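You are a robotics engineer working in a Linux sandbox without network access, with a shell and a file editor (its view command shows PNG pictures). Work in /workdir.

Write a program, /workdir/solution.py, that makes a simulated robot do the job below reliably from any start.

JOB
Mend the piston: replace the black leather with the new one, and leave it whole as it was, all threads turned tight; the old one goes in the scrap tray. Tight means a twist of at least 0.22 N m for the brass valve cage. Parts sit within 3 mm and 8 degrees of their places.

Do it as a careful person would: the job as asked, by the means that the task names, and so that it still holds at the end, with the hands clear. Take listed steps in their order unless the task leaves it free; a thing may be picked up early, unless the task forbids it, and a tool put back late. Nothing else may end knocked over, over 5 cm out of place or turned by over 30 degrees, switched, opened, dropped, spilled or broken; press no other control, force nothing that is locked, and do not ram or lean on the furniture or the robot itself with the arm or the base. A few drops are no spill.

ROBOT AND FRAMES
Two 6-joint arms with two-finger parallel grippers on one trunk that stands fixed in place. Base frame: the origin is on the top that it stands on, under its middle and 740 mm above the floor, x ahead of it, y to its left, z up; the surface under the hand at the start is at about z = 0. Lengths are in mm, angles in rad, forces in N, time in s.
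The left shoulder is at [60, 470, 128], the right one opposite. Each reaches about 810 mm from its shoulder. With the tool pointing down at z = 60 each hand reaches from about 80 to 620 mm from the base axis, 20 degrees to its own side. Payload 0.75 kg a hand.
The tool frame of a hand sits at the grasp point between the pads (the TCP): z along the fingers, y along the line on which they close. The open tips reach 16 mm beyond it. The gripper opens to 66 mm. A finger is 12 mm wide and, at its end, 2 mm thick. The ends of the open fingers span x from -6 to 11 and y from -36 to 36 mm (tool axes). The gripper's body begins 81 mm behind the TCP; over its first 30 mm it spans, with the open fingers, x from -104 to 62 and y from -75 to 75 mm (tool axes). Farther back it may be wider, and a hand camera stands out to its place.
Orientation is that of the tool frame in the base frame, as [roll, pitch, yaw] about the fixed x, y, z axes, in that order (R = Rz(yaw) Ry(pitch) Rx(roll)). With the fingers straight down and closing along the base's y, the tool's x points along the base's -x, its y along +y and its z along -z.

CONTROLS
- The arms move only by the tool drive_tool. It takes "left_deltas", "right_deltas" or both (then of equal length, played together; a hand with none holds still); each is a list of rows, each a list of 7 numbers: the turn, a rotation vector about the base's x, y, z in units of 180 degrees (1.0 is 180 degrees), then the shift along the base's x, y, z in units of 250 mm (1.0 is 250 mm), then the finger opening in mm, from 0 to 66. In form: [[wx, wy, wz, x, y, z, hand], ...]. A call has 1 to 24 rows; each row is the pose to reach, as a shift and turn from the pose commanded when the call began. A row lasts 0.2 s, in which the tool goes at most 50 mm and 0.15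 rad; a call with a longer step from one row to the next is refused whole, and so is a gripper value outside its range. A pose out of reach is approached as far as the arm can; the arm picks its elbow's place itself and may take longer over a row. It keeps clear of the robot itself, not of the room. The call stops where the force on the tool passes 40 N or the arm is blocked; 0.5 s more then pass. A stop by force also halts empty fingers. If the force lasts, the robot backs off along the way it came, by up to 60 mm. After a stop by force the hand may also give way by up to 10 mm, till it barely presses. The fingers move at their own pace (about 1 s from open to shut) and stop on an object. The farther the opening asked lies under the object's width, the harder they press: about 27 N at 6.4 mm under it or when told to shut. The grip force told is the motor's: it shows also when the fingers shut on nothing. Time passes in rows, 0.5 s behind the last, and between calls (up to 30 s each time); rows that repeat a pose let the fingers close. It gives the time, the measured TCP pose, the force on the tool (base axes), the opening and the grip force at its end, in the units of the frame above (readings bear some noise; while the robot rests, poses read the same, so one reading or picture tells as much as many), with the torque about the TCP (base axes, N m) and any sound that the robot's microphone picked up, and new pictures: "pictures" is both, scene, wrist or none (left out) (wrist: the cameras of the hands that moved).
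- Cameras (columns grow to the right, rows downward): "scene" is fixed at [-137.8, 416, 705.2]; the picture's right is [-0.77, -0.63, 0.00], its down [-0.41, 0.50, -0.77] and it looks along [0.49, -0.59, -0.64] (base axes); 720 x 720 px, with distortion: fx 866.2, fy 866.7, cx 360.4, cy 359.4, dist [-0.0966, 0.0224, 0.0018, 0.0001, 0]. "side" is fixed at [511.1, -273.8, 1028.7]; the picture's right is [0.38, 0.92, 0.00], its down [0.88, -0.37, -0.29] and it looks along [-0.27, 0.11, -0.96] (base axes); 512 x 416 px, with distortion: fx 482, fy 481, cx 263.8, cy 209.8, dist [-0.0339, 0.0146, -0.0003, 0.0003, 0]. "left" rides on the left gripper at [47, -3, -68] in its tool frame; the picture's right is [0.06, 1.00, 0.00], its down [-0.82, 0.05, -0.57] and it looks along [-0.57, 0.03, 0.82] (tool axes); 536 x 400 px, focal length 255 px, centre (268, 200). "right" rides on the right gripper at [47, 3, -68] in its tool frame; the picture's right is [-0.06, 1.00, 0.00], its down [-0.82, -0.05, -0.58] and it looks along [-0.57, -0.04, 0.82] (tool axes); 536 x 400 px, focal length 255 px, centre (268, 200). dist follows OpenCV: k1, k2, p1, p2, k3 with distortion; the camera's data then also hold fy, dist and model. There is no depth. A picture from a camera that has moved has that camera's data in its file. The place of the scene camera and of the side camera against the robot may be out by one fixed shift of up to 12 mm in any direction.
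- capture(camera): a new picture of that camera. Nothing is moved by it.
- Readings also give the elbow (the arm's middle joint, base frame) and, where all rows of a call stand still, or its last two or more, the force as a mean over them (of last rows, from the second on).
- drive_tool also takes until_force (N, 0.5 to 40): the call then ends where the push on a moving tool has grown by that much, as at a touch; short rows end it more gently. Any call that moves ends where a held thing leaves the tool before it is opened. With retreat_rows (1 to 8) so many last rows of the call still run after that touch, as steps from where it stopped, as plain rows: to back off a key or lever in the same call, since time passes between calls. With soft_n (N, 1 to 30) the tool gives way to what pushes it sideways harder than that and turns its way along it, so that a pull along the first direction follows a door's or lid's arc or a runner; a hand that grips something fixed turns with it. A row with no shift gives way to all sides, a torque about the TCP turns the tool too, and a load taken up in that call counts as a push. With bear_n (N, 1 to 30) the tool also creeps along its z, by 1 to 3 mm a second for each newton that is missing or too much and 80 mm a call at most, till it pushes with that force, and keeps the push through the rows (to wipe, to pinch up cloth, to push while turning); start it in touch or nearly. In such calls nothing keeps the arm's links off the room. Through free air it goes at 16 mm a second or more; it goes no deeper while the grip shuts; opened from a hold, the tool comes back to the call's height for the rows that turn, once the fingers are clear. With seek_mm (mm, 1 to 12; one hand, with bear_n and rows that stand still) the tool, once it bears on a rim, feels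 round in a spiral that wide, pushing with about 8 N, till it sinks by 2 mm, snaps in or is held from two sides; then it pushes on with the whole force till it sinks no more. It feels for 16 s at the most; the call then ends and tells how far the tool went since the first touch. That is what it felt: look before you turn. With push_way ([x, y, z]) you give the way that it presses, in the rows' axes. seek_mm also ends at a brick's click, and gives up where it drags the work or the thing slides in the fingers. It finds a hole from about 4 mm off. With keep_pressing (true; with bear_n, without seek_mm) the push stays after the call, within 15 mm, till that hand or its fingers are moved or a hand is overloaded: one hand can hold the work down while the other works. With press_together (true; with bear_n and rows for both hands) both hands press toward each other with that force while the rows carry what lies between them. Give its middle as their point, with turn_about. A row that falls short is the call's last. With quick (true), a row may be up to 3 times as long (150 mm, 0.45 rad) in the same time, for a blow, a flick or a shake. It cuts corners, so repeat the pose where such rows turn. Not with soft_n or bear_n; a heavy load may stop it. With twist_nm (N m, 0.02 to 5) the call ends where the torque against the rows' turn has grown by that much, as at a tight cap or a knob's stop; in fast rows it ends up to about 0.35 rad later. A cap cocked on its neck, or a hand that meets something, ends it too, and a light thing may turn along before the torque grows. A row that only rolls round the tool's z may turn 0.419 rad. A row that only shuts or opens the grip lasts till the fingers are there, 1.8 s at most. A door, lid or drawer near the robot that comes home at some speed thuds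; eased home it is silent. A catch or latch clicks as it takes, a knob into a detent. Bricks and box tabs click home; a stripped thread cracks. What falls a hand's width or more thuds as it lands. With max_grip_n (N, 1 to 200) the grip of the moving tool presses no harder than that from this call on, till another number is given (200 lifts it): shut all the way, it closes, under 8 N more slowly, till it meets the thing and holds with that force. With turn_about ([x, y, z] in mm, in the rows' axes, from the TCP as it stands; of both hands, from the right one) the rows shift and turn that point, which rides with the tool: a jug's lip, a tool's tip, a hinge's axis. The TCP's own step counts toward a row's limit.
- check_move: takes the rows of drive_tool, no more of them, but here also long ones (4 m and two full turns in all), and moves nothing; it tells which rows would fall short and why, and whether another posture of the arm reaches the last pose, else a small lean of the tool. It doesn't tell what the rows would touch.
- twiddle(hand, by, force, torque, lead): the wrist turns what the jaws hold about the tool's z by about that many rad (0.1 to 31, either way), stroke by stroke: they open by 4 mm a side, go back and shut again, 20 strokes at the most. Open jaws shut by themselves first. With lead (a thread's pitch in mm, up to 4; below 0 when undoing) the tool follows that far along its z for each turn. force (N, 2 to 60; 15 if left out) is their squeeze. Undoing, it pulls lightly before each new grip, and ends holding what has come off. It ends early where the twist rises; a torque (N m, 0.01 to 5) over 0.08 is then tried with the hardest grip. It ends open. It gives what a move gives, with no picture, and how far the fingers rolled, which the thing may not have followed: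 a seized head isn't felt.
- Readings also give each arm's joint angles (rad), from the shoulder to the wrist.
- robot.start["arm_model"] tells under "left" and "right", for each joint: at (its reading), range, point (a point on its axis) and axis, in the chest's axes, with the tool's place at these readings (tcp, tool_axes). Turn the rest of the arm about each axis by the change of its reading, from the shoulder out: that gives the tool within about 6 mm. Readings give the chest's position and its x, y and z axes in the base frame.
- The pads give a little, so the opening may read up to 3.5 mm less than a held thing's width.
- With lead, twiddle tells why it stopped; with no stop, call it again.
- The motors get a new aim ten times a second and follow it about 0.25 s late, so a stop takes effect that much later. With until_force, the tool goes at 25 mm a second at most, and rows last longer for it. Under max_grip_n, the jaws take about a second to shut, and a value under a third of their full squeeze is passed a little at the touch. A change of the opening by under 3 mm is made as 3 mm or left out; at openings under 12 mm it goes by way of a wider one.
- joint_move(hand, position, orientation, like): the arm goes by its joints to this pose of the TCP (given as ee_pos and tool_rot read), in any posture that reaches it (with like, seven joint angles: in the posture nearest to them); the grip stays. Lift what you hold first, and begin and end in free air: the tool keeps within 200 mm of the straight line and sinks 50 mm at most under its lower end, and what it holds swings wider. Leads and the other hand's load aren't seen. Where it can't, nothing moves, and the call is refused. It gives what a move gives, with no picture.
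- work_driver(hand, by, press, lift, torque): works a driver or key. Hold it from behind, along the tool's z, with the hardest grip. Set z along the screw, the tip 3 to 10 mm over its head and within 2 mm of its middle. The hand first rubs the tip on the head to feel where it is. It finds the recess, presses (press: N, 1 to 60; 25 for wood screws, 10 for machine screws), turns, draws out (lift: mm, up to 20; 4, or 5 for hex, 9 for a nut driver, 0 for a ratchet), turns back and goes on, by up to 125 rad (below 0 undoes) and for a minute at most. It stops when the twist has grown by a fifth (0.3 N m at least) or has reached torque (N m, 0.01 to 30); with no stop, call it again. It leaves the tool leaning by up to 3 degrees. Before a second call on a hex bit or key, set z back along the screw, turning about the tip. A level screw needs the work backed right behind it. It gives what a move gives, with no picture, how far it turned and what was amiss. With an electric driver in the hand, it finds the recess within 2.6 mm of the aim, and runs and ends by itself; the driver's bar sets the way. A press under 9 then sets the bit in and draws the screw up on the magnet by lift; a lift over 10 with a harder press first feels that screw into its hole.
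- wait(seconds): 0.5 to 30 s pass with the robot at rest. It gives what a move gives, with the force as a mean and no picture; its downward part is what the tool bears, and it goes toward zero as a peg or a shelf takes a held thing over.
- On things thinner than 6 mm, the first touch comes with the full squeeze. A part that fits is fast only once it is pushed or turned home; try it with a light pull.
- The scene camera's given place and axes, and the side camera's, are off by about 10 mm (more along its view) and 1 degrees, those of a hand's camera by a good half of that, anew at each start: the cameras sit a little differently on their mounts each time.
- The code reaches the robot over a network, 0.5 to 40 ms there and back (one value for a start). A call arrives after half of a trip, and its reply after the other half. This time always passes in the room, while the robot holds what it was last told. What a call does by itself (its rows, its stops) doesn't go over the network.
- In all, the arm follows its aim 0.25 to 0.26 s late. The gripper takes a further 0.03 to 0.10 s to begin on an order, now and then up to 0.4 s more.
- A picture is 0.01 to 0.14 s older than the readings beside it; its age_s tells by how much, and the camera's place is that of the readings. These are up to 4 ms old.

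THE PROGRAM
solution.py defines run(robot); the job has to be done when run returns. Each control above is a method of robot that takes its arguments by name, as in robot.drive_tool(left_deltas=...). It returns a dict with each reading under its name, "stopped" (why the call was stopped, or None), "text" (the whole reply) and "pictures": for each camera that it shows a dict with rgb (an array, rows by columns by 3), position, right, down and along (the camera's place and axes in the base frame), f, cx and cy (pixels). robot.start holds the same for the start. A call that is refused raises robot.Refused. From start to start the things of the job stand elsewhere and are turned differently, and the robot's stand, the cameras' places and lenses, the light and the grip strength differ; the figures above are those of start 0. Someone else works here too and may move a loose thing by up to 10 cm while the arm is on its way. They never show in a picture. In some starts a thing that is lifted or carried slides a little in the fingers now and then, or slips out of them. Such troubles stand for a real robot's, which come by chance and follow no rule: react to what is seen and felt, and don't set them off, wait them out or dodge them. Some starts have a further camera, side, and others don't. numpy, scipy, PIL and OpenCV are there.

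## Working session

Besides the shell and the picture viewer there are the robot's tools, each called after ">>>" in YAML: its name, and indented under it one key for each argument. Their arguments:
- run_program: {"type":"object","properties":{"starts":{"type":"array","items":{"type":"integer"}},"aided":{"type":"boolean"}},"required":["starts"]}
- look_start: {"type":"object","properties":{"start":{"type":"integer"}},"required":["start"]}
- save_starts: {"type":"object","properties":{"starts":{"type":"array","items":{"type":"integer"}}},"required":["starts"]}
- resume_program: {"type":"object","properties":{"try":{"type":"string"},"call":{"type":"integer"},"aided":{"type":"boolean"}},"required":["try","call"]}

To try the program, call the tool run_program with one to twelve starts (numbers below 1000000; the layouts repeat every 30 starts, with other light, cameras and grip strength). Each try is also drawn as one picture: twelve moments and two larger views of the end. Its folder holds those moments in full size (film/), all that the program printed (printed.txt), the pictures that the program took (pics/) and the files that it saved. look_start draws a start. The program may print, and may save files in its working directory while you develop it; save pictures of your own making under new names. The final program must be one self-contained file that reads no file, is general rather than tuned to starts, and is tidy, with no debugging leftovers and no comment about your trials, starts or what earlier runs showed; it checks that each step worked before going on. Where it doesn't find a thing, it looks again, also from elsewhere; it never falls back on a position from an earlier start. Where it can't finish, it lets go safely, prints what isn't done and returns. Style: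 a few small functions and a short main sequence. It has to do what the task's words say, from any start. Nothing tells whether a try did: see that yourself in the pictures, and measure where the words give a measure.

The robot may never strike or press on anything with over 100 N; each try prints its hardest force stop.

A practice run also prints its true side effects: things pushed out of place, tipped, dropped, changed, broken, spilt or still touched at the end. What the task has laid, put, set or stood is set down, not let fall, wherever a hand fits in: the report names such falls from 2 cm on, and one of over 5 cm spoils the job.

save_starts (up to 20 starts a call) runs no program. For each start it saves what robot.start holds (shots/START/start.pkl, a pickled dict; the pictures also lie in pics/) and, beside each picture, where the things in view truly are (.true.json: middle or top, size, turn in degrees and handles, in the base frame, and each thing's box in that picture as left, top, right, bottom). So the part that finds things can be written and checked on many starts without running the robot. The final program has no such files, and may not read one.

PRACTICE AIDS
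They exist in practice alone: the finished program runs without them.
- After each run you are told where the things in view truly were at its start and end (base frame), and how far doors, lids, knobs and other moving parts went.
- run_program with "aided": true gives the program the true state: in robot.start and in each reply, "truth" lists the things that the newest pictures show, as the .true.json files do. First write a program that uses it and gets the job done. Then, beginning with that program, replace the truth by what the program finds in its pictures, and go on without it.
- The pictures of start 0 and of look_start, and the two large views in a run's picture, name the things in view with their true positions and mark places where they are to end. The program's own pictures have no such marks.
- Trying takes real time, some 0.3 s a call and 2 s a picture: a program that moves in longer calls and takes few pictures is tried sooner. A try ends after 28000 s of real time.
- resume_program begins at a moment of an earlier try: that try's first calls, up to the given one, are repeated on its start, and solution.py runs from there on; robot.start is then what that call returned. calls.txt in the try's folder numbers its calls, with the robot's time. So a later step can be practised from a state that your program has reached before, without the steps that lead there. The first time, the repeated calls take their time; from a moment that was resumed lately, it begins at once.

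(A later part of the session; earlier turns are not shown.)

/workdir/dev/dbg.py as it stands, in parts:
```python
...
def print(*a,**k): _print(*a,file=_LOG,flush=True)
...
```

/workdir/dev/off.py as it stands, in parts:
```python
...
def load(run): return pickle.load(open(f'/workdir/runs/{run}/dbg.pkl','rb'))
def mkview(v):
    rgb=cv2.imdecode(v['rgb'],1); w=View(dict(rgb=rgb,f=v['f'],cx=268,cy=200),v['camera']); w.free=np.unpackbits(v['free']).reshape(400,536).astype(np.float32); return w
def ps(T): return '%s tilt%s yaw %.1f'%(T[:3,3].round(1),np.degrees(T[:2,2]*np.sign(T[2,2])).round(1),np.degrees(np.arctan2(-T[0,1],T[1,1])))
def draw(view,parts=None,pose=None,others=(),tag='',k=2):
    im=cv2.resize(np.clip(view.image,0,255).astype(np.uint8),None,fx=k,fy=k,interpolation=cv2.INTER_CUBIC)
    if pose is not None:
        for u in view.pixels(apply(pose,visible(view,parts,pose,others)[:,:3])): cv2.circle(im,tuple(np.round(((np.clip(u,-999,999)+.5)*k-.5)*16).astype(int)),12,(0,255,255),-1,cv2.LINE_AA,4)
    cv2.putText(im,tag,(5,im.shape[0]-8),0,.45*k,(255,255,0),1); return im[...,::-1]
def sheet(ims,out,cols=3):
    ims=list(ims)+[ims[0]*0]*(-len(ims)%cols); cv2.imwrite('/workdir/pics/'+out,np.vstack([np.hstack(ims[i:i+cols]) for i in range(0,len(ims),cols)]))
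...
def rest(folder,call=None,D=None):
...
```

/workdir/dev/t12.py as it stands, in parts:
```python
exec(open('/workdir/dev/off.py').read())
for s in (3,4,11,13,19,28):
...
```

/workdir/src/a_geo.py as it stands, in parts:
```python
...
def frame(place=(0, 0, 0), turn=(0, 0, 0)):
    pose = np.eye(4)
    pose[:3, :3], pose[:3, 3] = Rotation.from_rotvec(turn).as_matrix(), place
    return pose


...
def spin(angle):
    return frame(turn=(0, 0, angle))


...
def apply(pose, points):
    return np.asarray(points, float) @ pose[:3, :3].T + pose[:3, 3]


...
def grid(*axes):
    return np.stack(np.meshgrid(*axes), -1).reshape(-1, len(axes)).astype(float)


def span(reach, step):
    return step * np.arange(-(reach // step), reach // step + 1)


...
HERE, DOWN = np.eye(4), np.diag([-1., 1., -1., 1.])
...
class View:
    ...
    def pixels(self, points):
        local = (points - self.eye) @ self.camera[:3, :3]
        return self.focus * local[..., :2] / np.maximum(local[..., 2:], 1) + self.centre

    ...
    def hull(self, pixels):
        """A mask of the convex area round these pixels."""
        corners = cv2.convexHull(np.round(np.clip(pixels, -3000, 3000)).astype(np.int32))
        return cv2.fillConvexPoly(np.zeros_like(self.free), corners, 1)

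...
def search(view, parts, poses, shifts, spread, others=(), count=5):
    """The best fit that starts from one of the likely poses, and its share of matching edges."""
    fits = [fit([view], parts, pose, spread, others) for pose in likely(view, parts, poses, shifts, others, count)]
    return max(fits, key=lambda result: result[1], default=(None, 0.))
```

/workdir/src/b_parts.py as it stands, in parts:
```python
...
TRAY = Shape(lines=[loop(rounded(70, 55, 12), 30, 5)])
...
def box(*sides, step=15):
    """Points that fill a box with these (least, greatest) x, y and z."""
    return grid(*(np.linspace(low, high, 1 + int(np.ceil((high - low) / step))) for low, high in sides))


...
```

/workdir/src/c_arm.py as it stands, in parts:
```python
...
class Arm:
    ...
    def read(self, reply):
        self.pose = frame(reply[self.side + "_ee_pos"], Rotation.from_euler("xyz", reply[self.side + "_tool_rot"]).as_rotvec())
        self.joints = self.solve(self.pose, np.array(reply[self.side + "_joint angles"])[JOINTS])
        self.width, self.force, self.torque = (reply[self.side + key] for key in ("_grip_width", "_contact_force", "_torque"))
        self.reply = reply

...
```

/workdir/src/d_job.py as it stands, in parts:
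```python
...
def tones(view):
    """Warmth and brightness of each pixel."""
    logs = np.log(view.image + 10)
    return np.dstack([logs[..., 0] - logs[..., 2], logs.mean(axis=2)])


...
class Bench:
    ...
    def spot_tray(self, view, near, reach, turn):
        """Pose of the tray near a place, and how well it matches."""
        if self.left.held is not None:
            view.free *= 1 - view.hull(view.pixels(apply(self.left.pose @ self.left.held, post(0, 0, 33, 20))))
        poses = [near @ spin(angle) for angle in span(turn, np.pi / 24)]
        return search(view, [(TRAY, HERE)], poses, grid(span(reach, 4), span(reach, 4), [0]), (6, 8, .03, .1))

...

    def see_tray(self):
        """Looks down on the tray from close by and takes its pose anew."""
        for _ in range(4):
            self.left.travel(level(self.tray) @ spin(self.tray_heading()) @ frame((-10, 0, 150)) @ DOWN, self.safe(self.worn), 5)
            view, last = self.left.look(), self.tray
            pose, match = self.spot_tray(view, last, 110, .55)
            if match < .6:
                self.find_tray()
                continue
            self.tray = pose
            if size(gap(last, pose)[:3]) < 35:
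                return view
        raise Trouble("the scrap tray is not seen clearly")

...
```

```bash
cd /workdir && cat dev/sh.py dev/off.py && python3 dev/sh.py 3 024_start20:60,61,80 024_start22:65,66,67
```

```text
import sys,cv2,numpy as np
# usage: sh.py cols run:n,n,n ...
cols=int(sys.argv[1]); ims=[]
for a in sys.argv[2:]:
    r,ns=a.split(':')
    for n in ns.split(','):
        im=cv2.imread(f'/workdir/runs/{r}/dbg/{int(n):03d}.jpg'); cv2.putText(im,r,(5,30),0,1,(0,255,255),2); ims.append(cv2.resize(im,None,fx=.5*(3/cols)**.7,fy=.5*(3/cols)**.7,interpolation=cv2.INTER_AREA))
ims+=[ims[0]*0]*(-len(ims)%cols); cv2.imwrite('/workdir/pics/s.jpg',np.vstack([np.hstack(ims[i:i+cols]) for i in range(0,len(ims),cols)]))
import pickle,numpy as np,types,glob,sys,time
exec(''.join(open('/workdir/src/'+f).read() for f in ['a_geo.py','b_parts.py','c_arm.py','d_job.py']))
np.set_printoptions(precision=2,suppress=True,linewidth=200)
def load(run): return pickle.load(open(f'/workdir/runs/{run}/dbg.pkl','rb'))
def mkview(v):
    rgb=cv2.imdecode(v['rgb'],1); w=View(dict(rgb=rgb,f=v['f'],cx=268,cy=200),v['camera']); w.free=np.unpackbits(v['free']).reshape(400,536).astype(np.float32); return w
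def ps(T): return '%s tilt%s yaw %.1f'%(T[:3,3].round(1),np.degrees(T[:2,2]*np.sign(T[2,2])).round(1),np.degrees(np.arctan2(-T[0,1],T[1,1])))
def draw(view,parts=None,pose=None,others=(),tag='',k=2):
    im=cv2.resize(np.clip(view.image,0,255).astype(np.uint8),None,fx=k,fy=k,interpolation=cv2.INTER_CUBIC)
    if pose is not None:
        for u in view.pixels(apply(pose,visible(view,parts,pose,others)[:,:3])): cv2.circle(im,tuple(np.round(((np.clip(u,-999,999)+.5)*k-.5)*16).astype(int)),12,(0,255,255),-1,cv2.LINE_AA,4)
    cv2.putText(im,tag,(5,im.shape[0]-8),0,.45*k,(255,255,0),1); return im[...,::-1]
def sheet(ims,out,cols=3):
    ims=list(ims)+[ims[0]*0]*(-len(ims)%cols); cv2.imwrite('/workdir/pics/'+out,np.vstack([np.hstack(ims[i:i+cols]) for i in range(0,len(ims),cols)]))
import copy
def rest(folder,call=None,D=None):
    job=Job(types.SimpleNamespace(start=pickle.load(open('/workdir/shots/0/start.pkl','rb'))))
    S=(D or load(folder))['snaps']; s=S[max(k for k in S if call is None or k<=call)]
    job.__dict__.update(s['job']); job.stack=[job.parts[i] for i in s['stack']]
    job.table={getattr(job,k):v for k,v in s['table'].items()}
    for p,d in zip(job.parts,s['parts']): p.__dict__.update({k:v for k,v in d.items() if k in ('pose','seat')})
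    for a in (job.right,job.left): a.__dict__.update(s[a.side])
    return job
```

View /workdir/pics/s.jpg

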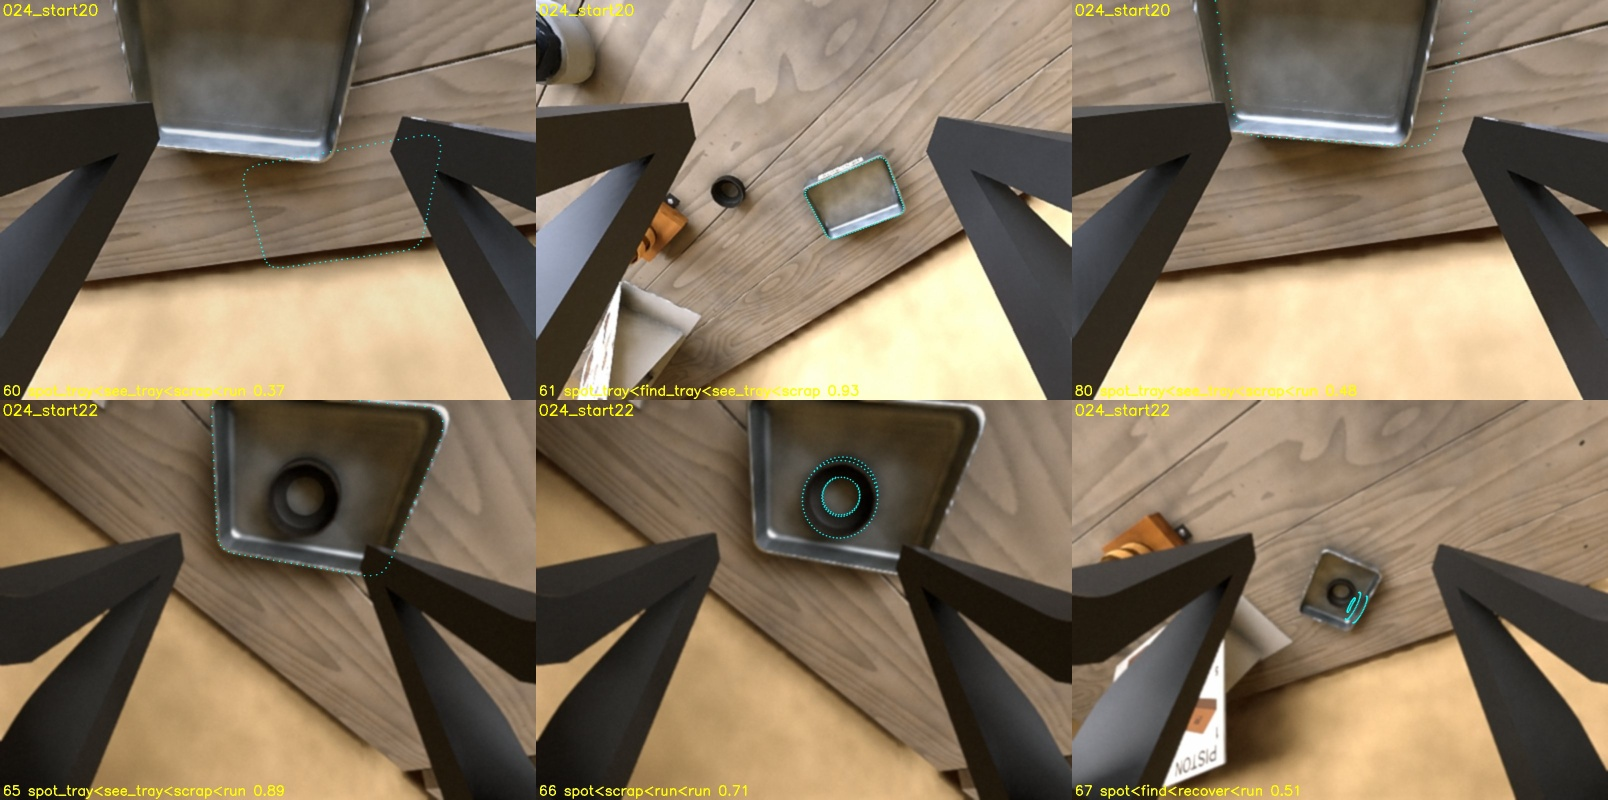

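```bash
cd /workdir && cat > dev/t13.py <<'E'
exec(open('/workdir/dev/off.py').read())
D=load('024_start20')
ims=[]
for no in (51,53,71):
    v=D['views'][no]; w=mkview(v); print(no,ps(v['pose']),[ (t['name'],t.get('centre'),t.get('turn'),t.get('size')) for t in v['truth'] or [] if 'tray' in t['name']])
    near=frame((470,170,0),(0,0,np.radians(-106)))
    pose,m=search(w,[(TRAY,HERE)],[near@spin(a) for a in span(1.6,np.pi/24)],grid(span(60,3),span(60,3),span(30,6)),(6,8,.03,.1),count=10)
    print(ps(pose),m); ims.append(draw(w,[(TRAY,HERE)],pose,k=1))
for r,nos in (('024_start22',(53,)),('024_start3',None),('024_start11',None),('024_start18',None)):
    D=load(r)
    for i,v in enumerate(D['views']):
        if v['who'].startswith('see_tray') and v['width']<60: ims.append(draw(mkview(v),k=1,tag=r))
sheet(ims,'s.jpg',3)
E
python3 dev/t13.py
```

```text
51 [469.1 172.6 147.2] tilt[ 0.6 -0.6] yaw -15.8 [('scrap tray', None, None, [100.0, 130.0]), ('scrap tray', [456.0, 147.0, 15.0], None, [140.0, 110.0, 30.0])]
[449.8 158.1 -10.1] tilt[-0.9 -1.9] yaw -107.6 0.8665523270197534
53 [476.6 167.8 151.7] tilt[ 0.3 -0.2] yaw -16.1 [('scrap tray', None, None, [100.0, 130.0]), ('scrap tray', [456.0, 147.0, 15.0], None, [140.0, 110.0, 30.0])]
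[463.3 155.1  -6.6] tilt[-1.4 -2.3] yaw -107.1 0.8816580761944931
71 [476.6 168.4 153.1] tilt[ 0.3 -0.3] yaw -16.2 [('scrap tray', None, None, [100.0, 130.0]), ('scrap tray', [456.0, 147.0, 15.0], None, [140.0, 110.0, 30.0])]
[451.8 152.9 -19.7] tilt[-0.6 -1.6] yaw -107.3 0.8807615562188621
```

View /workdir/pics/s.jpg

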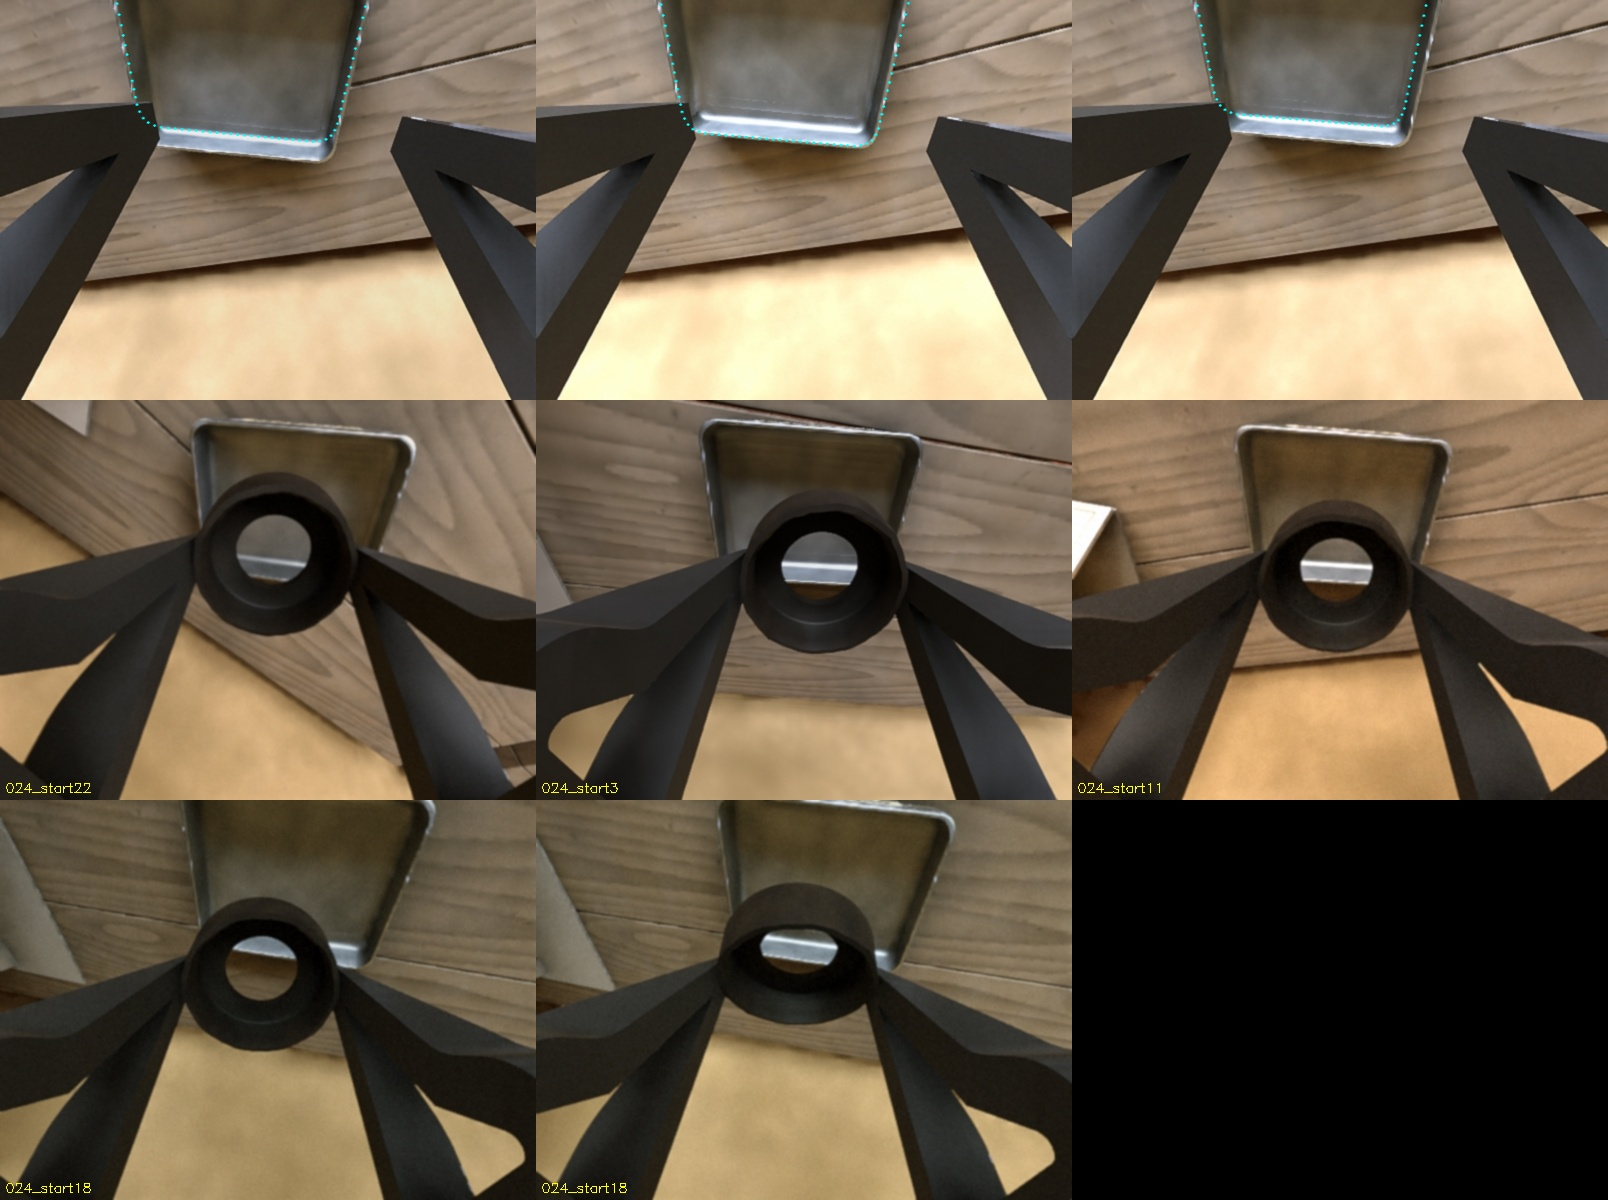

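```bash
cd /workdir && grep "SHORT" runs/024_start13/log.txt; for s in 13 22 20 3 11 18; do echo "== $s"; grep -h "set down\|see_piston<survey\|spot<survey\|spot_tray<find_tray<survey" runs/024_start$s/log.txt | cut -c1-90 | tail -8; done; python3 - <<'E'
import pickle,numpy as np
np.set_printoptions(precision=2,suppress=True,linewidth=200)
s=pickle.load(open('/workdir/shots/0/start.pkl','rb'))
print(np.array(s['arm_model']['left']['range']).T)
D=pickle.load(open('/workdir/runs/024_start13/dbg.pkl','rb'))
for m in D['moves'][-6:]: print(m['who'],m['goal'][:3,3],m['goal'][:3,2],m['pose'][:3,3],m['pose'][:3,2])
E
ls shots | tr '\n' ' '; cat shots/13/pics/*scene*.true.json | head -60
```

```text
  SHORT call 622 ['left hand out of reach, approached as far as the arm can: row 19 (row 19: joint 6 at its end (1 is at the shoulder); short by 2.0 mm and 0.105 rad)'] move<settle<travel<pick_up [157.1 -58.9  46. ] tilt[-0.2 -2. ] inv yaw 95 [ 1.39  0.76  1.   -0.01  1.41  3.06]
== 13
  [8/v5] see_piston<survey<run m=0.82 [ 248.1 -157.5    0.5] tilt[-1.9 -1.7] yaw 1  0.4s
  [9/v1] spot<survey<run m=0.73 [ 297.  -337.4   -2. ] tilt[-1.5 -2.1] yaw -0 stances [0.7
  [10/v2] spot<survey<run m=0.72 [ 292.5 -327.5   -0.5] tilt[-0.8 -2.1] yaw -0 stances [0.
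  [11/v3] spot<survey<run m=0.76 [ 295.5 -333.4   -5.7] tilt[-1.1 -1.1] yaw 0 stances [0.7
  -> set down [  95.3 -199.9    1.3] tilt[-1.  -2.5] yaw 83 over ground 4.5
  -> set down [185.6  10.7   1.9] tilt[-1.3 -1.8] yaw 76 over ground -4.1
  -> set down [335.2  -5.5   1.7] tilt[-1.7 -2.1] yaw 59 over ground -7.0
  -> set down [140.3 -62.1  -0.2] tilt[-1.2 -3.6] yaw 59 over ground -3.2
== 22
  [9/v1] spot<survey<run m=0.65 [ 175.1 -185.8   -7.5] tilt[0.3 0.7] yaw -0 stances [0.65,
  [10/v2] spot<survey<run m=0.65 [ 179.4 -181.2  -15.7] tilt[0.5 0. ] yaw 0 stances [0.65,
  [11/v3] spot<survey<run m=0.64 [ 175.7 -185.    -4.1] tilt[-0.3  0.3] yaw -0 stances [0.
  -> set down [200.5 -50.2   0.2] tilt[-0.9  0.3] yaw 72 over ground 0.8
  -> set down [ 350.9 -304.8    0.1] tilt[-0.8  1.2] yaw 30 over ground 0.5
  -> set down [ 230.2 -289.7   -0.7] tilt[-0.8  0.7] yaw 47 over ground 0.6
  -> set down [154.4  71.3   0.7] tilt[-1.2 -0.4] yaw 20 over ground 0.6
  -> set down [567.1 140.2  -1.4] tilt[-4.5  2.5] yaw 37 over ground 1.0
== 20
  [7/v5] see_piston<survey<run m=0.85 [ 238.4 -170.3   -1.2] tilt[ 1.2 -0.4] yaw -5  0.4s
  [8/v1] spot<survey<run m=0.87 [ 204.5 -367.3    2.5] tilt[ 1.5 -0.4] yaw 0 stances [0.87
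  [9/v2] spot<survey<run m=0.76 [ 195.8 -377.    -0.4] tilt[ 2.  -0.2] yaw 0 stances [0.76
  [10/v3] spot<survey<run m=0.22 [ 292.8 -178.2    6. ] tilt[ 1.2 -0.5] yaw -0 stances [0.
  -> set down [ 395.4 -170.    -0.3] tilt[ 1.1 -0.9] yaw 42 over ground 0.6
  -> set down [  80.2 -213.7   -3.6] tilt[1.6 0. ] yaw 85 over ground -4.4
  -> set down [185.5  -3.8  -2.6] tilt[ 1.4 -0.3] yaw 75 over ground 0.4
  -> set down [305.5  -4.9  -0.2] tilt[ 2.2 -0.1] yaw 62 over ground 2.6
== 3
  [8/v1] spot<survey<run m=0.66 [ 186.8 -224.8   -2.9] tilt[ 0.4 -2.7] yaw -0 stances [0.6
  [9/v2] spot<survey<run m=0.67 [ 173.2 -225.5   -6.2] tilt[ 1.6 -2.9] yaw -0 stances [0.6
  [10/v3] spot<survey<run m=0.66 [ 175.9 -222.    -9.1] tilt[ 1.6 -3. ] yaw -0 stances [0.
  -> set down [ 260.5 -320.7   -0.6] tilt[-1.  -2.7] yaw 37 over ground 8.4
  -> set down [  80.6 -154.4   -2.9] tilt[ 1.5 -2.6] yaw 46 over ground 2.6
  -> set down [ 291.5 -199.4   -1.2] tilt[-1.  -2.6] yaw 110 over ground 3.1
  -> set down [154.2  70.   -1.1] tilt[ 1.5 -2. ] yaw 100 over ground -4.5
  -> set down [376.3 130.9   4.3] tilt[2.8 2.4] yaw 5 over ground 6.1
== 11
  [8/v5] see_piston<survey<run m=0.88 [ 200.5 -121.7   -1.4] tilt[-1.5  0.9] yaw -1  0.4s
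  [9/v2] spot<survey<run m=0.81 [ 122.1 -321.9   -1.7] tilt[-0.   1.5] yaw -0 stances [0.8
  [10/v3] spot<survey<run m=0.32 [474.3 100.5   4.9] tilt[-1.1  0.5] yaw 0 stances [0.32, 
  -> set down [169.3  57.   -2.6] tilt[-1.1 -0.2] yaw 98 over ground -0.7
  -> set down [305.   11.7  -2.4] tilt[-1.   0.8] yaw 63 over ground -0.5
  -> set down [  80.2 -213.9   -2.3] tilt[-1.4  0.1] yaw 126 over ground -0.9
  -> set down [124.5 -18.6  -2.6] tilt[-1.4  0.1] yaw 42 over ground -1.1
  -> set down [410.5 170.2   2. ] tilt[ 2.3 -0.5] yaw -11 over ground 5.4
== 18
  [9/v2] spot<survey<run m=0.75 [ 164.5 -178.4   -1.6] tilt[ 2.5 -0.4] yaw 0 stances [0.75
  [10/v3] spot<survey<run m=0.81 [ 167.9 -178.9    6.5] tilt[ 2.7 -0.9] yaw -0 stances [0.
  -> set down [186.9 -48.8  -1.1] tilt[ 1.5 -0.1] yaw 74 over ground -1.0
  -> set down [ 336.4 -303.7    1.4] tilt[ 1.4 -0.8] yaw 31 over ground -1.4
  -> set down [ 350.6 -424.     0.3] tilt[ 0.8 -2. ] yaw 9 over ground -3.6
  -> set down [155.4  70.7  -1.1] tilt[2.1 0.6] yaw 40 over ground 0.9
  -> set down [534.5  81.5   2.9] tilt[-9.9  5.5] yaw 2 over ground 5.5
  -> set down [531.2  88.4   4.7] tilt[-0.4 -0.5] yaw 3 over ground 7.7
[[-3.05 -1.82  0.    0.03 -3.05 -1.83 -3.05]
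 [ 3.05  1.22  0.    3.11  3.05  2.2   3.05]]
settle<travel<see_tray [442.61 171.22 150.  ] [ 0.  0. -1.] [440.8 172.5 147.5] [-0.01  0.01 -1.  ]
travel<overview<find [440.5 172.7 290. ] [ 0.02 -0.02 -1.  ] [444.1 168.2 294.7] [ 0.04 -0.03 -1.  ]
settle<travel<overview [120.76  74.63 335.  ] [-0.01  0.05 -1.  ] [120.   74.8 336.2] [-0.01  0.05 -1.  ]
travel<pick_up<fetch [154.54 -59.55 210.  ] [ 0.02 -0.07 -1.  ] [152.1 -56.4 205.9] [ 0.01 -0.06 -1.  ]
settle<travel<pick_up [154.54 -59.55  47.14] [ 0.    0.02 -1.  ] [154.4 -56.4  47.1] [ 0.    0.02 -1.  ]
settle<travel<pick_up [154.54 -59.55  47.14] [ 0.    0.02 -1.  ] [157.1 -58.9  46. ] [ 0.    0.04 -1.  ]
0 1 10 11 12 13 14 15 16 17 18 19 2 20 21 22 23 24 25 26 27 28 29 3 4 5 6 7 8 9 {"time_s": 0.0, "things": [{"name": "piston body", "centre": [245.0, -170.0, 61.0], "size": [52.0, 52.0, 90.0], "yaw": -90.0, "tilt": 0, "foot_top_z": [16.0, 106.0], "box": [357, 439, 387, 480]}, {"name": "new leather", "centre": [285.0, -344.0, 9.0], "size": [56.0, 56.0, 18.0], "yaw": -177.0, "tilt": 0, "foot_top_z": [0.0, 18.0], "box": [459, 490, 495, 525]}, {"name": "brass spacer ring", "centre": [245.0, -170.0, 55.0], "size": [45.0, 45.0, 26.0], "yaw": -90.0, "tilt": 0, "foot_top_z": [42.0, 68.0], "box": [359, 461, 386, 471]}, {"name": "new leather", "centre": [245.0, -170.0, 77.0], "size": [56.0, 56.0, 18.0], "yaw": -90.0, "tilt": 0, "foot_top_z": [68.0, 86.0], "box": [355, 439, 391, 467]}, {"name": "brass poppet", "centre": [245.0, -170.0, 109.0], "size": [25.0, 25.0, 36.0], "yaw": -90.0, "tilt": 0, "foot_top_z": [91.0, 128.0], "box": [365, 435, 381, 445]}, {"name": "brass valve cage", "centre": [245.0, -170.0, 116.0], "size": [45.0, 45.0, 89.0], "yaw": -90.0, "tilt": 0, "foot_top_z": [72.0, 161.0], "box": [359, 407, 388, 459]}, {"name":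 "black leather", "centre": [245.0, -170.0, 47.0], "size": [56.0, 56.0, 18.0], "yaw": -90.0, "tilt": 0, "foot_top_z": [38.0, 56.0], "box": [355, 457, 390, 478]}, {"name": "scrap tray", "top": [454.0, 153.0, 4.0], "size": [100.0, 130.0], "yaw": -22.0}, {"name": "piston leaflet", "centre": [470.0, -342.0, 133.0], "size": [420.0, 193.0, 265.0], "yaw": -95.0, "tilt": 0, "foot_top_z": [0.0, 265.0], "box": [395, 262, 702, 497]}]}
```

```bash
cd /workdir && python3 - <<'E'
import pickle,numpy as np
np.set_printoptions(precision=2,suppress=True,linewidth=200)
s=pickle.load(open('/workdir/shots/0/start.pkl','rb'))
for k in ('left','right'): print(k,np.array(s['arm_model'][k]['axis']).tolist(), s['arm_model'][k]['at'])
E
python3 dev/sh.py 3 024_start28:26,27,28 024_start2:24,25,26
```

```text
left [[0.0, 0.0, -1.0], [0.8862, 0.4633, 0.0], [0.0, 0.0, 0.0], [0.8862, 0.4633, 0.0], [-0.4361, 0.8342, -0.3375], [0.8862, 0.4634, 0.0001], [0.008, -0.0156, 0.9998]] [1.08909, 0.55117, 0.00017, 0.67544, -0.00017, 1.9326, 1.08228]
right [[0.0, 0.0, 1.0], [-0.6014, 0.799, 0.0], [0.0, 0.0, 0.0], [-0.6014, 0.799, 0.0], [0.7741, 0.5827, 0.2473], [-0.6015, 0.7988, 0.0007], [-0.011, -0.0074, -0.9999]] [0.64525, -0.12601, 0.0, 1.44688, 0.0007, 1.83382, 0.64193]
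```

View /workdir/pics/s.jpg

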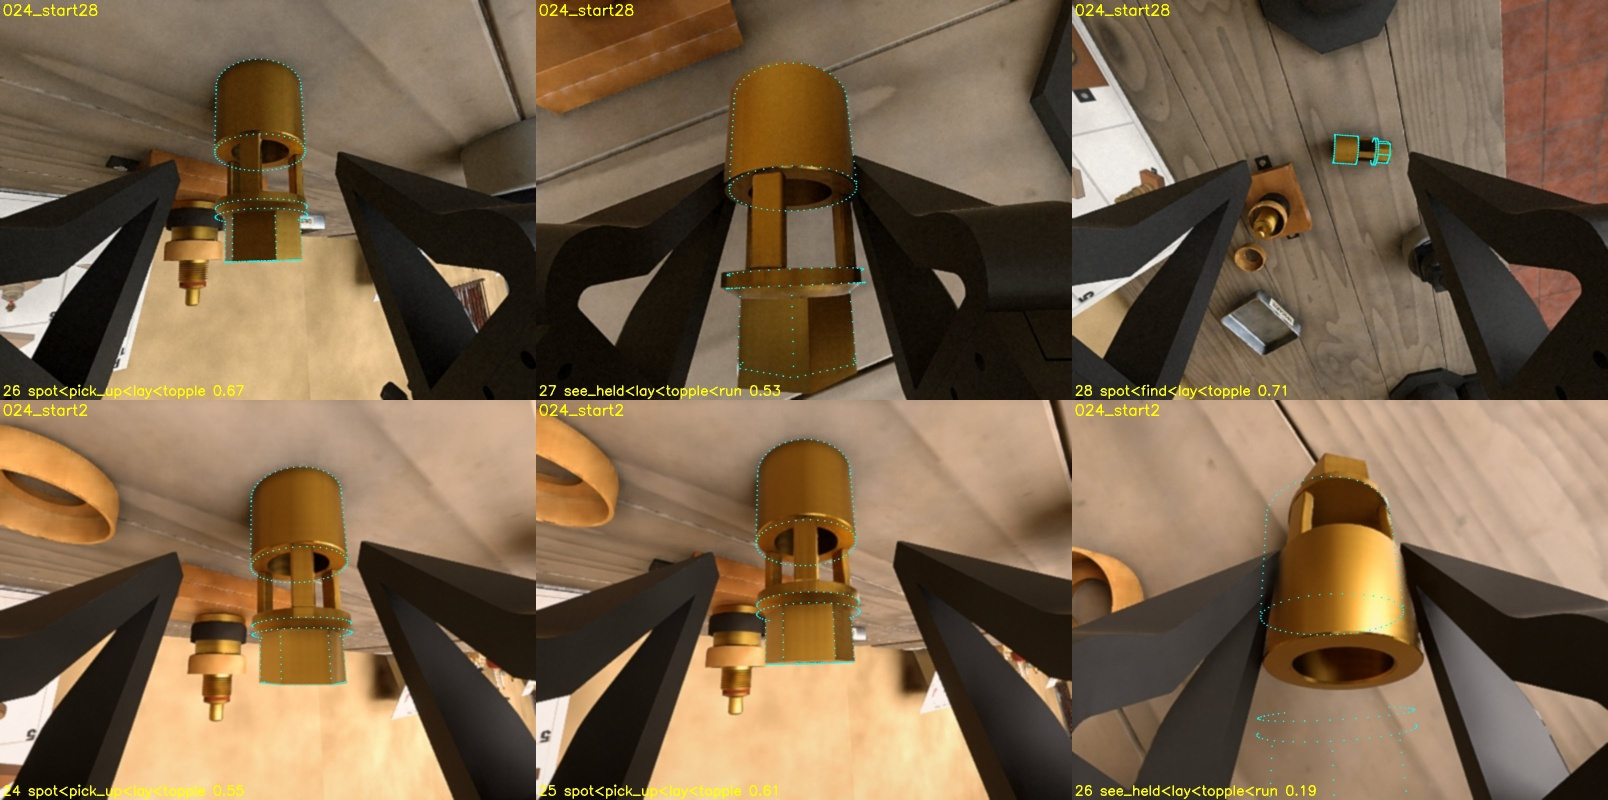

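```bash
cd /workdir && cat > dev/t14.py <<'E'
exec(open('/workdir/dev/off.py').read())
ims=[]
for r in ('024_start22','024_start3','024_start11','024_start18','022_start0','022_start1'):
    D=load(r); job=rest(r,None,D)
    vs=[(i,v) for i,v in enumerate(D['views']) if v['who'].startswith('see_tray') and v['width']>60]
    for i,v in (vs[0],vs[-1]):
        w=mkview(v); job.left.held=None
        pose,m=job.spot_tray(w,job.tray,110,.55)
        inside=w.hull(w.pixels(apply(pose,box((-62,62),(-47,47),(4,20)))))*w.free
        light=tones(w)[...,1]; med=np.median(light[inside>0])
        dark=(light<med-.3)*inside
        print(r,i,'tray %.2f'%m,'med %.2f'%med,np.percentile(light[inside>0]-med,[1,5,10,20,30,70,90]),'dark share %.2f'%(dark.sum()/inside.sum()))
        im=draw(w,k=1,tag=r).copy(); im[dark>0]=(im[dark>0]*.5+[0,0,120]).astype(np.uint8); ims.append(im[:250,100:500])
sheet(ims,'s.jpg',4)
E
python3 dev/t14.py; python3 -c "
import cv2
im=cv2.imread('/workdir/shots/13/pics/000_scene.png'); cv2.imwrite('/workdir/pics/l.png',cv2.resize(im[240:520,380:720],None,fx=2.5,fy=2.5,interpolation=cv2.INTER_CUBIC))"
```

```text
024_start22 50 tray 0.87 med 4.41 [-0.47 -0.41 -0.37 -0.26 -0.18  0.2   0.29] dark share 0.17
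024_start22 62 tray 0.89 med 4.26 [-1.58 -0.85 -0.43 -0.2  -0.13  0.12  0.34] dark share 0.15
024_start3 55 tray 0.86 med 4.42 [-0.54 -0.45 -0.36 -0.3  -0.26  0.19  0.29] dark share 0.19
024_start3 61 tray 0.77 med 4.01 [-1.42 -0.88 -0.52 -0.25 -0.16  0.35  0.63] dark share 0.17
024_start11 51 tray 0.83 med 4.43 [-0.43 -0.35 -0.28 -0.21 -0.17  0.18  0.28] dark share 0.08
024_start11 56 tray 0.82 med 4.07 [-1.41 -0.97 -0.55 -0.25 -0.14  0.23  0.44] dark share 0.17
024_start18 52 tray 0.91 med 4.51 [-0.43 -0.35 -0.32 -0.25 -0.14  0.09  0.18] dark share 0.13
024_start18 66 tray 0.83 med 4.15 [-1.5  -0.94 -0.63 -0.26 -0.11  0.11  0.37] dark share 0.19Traceback (most recent call last):
  File "/workdir/dev/t14.py", line 6, in <module>
    for i,v in (vs[0],vs[-1]):
                ~~^^^
IndexError: list index out of range
```

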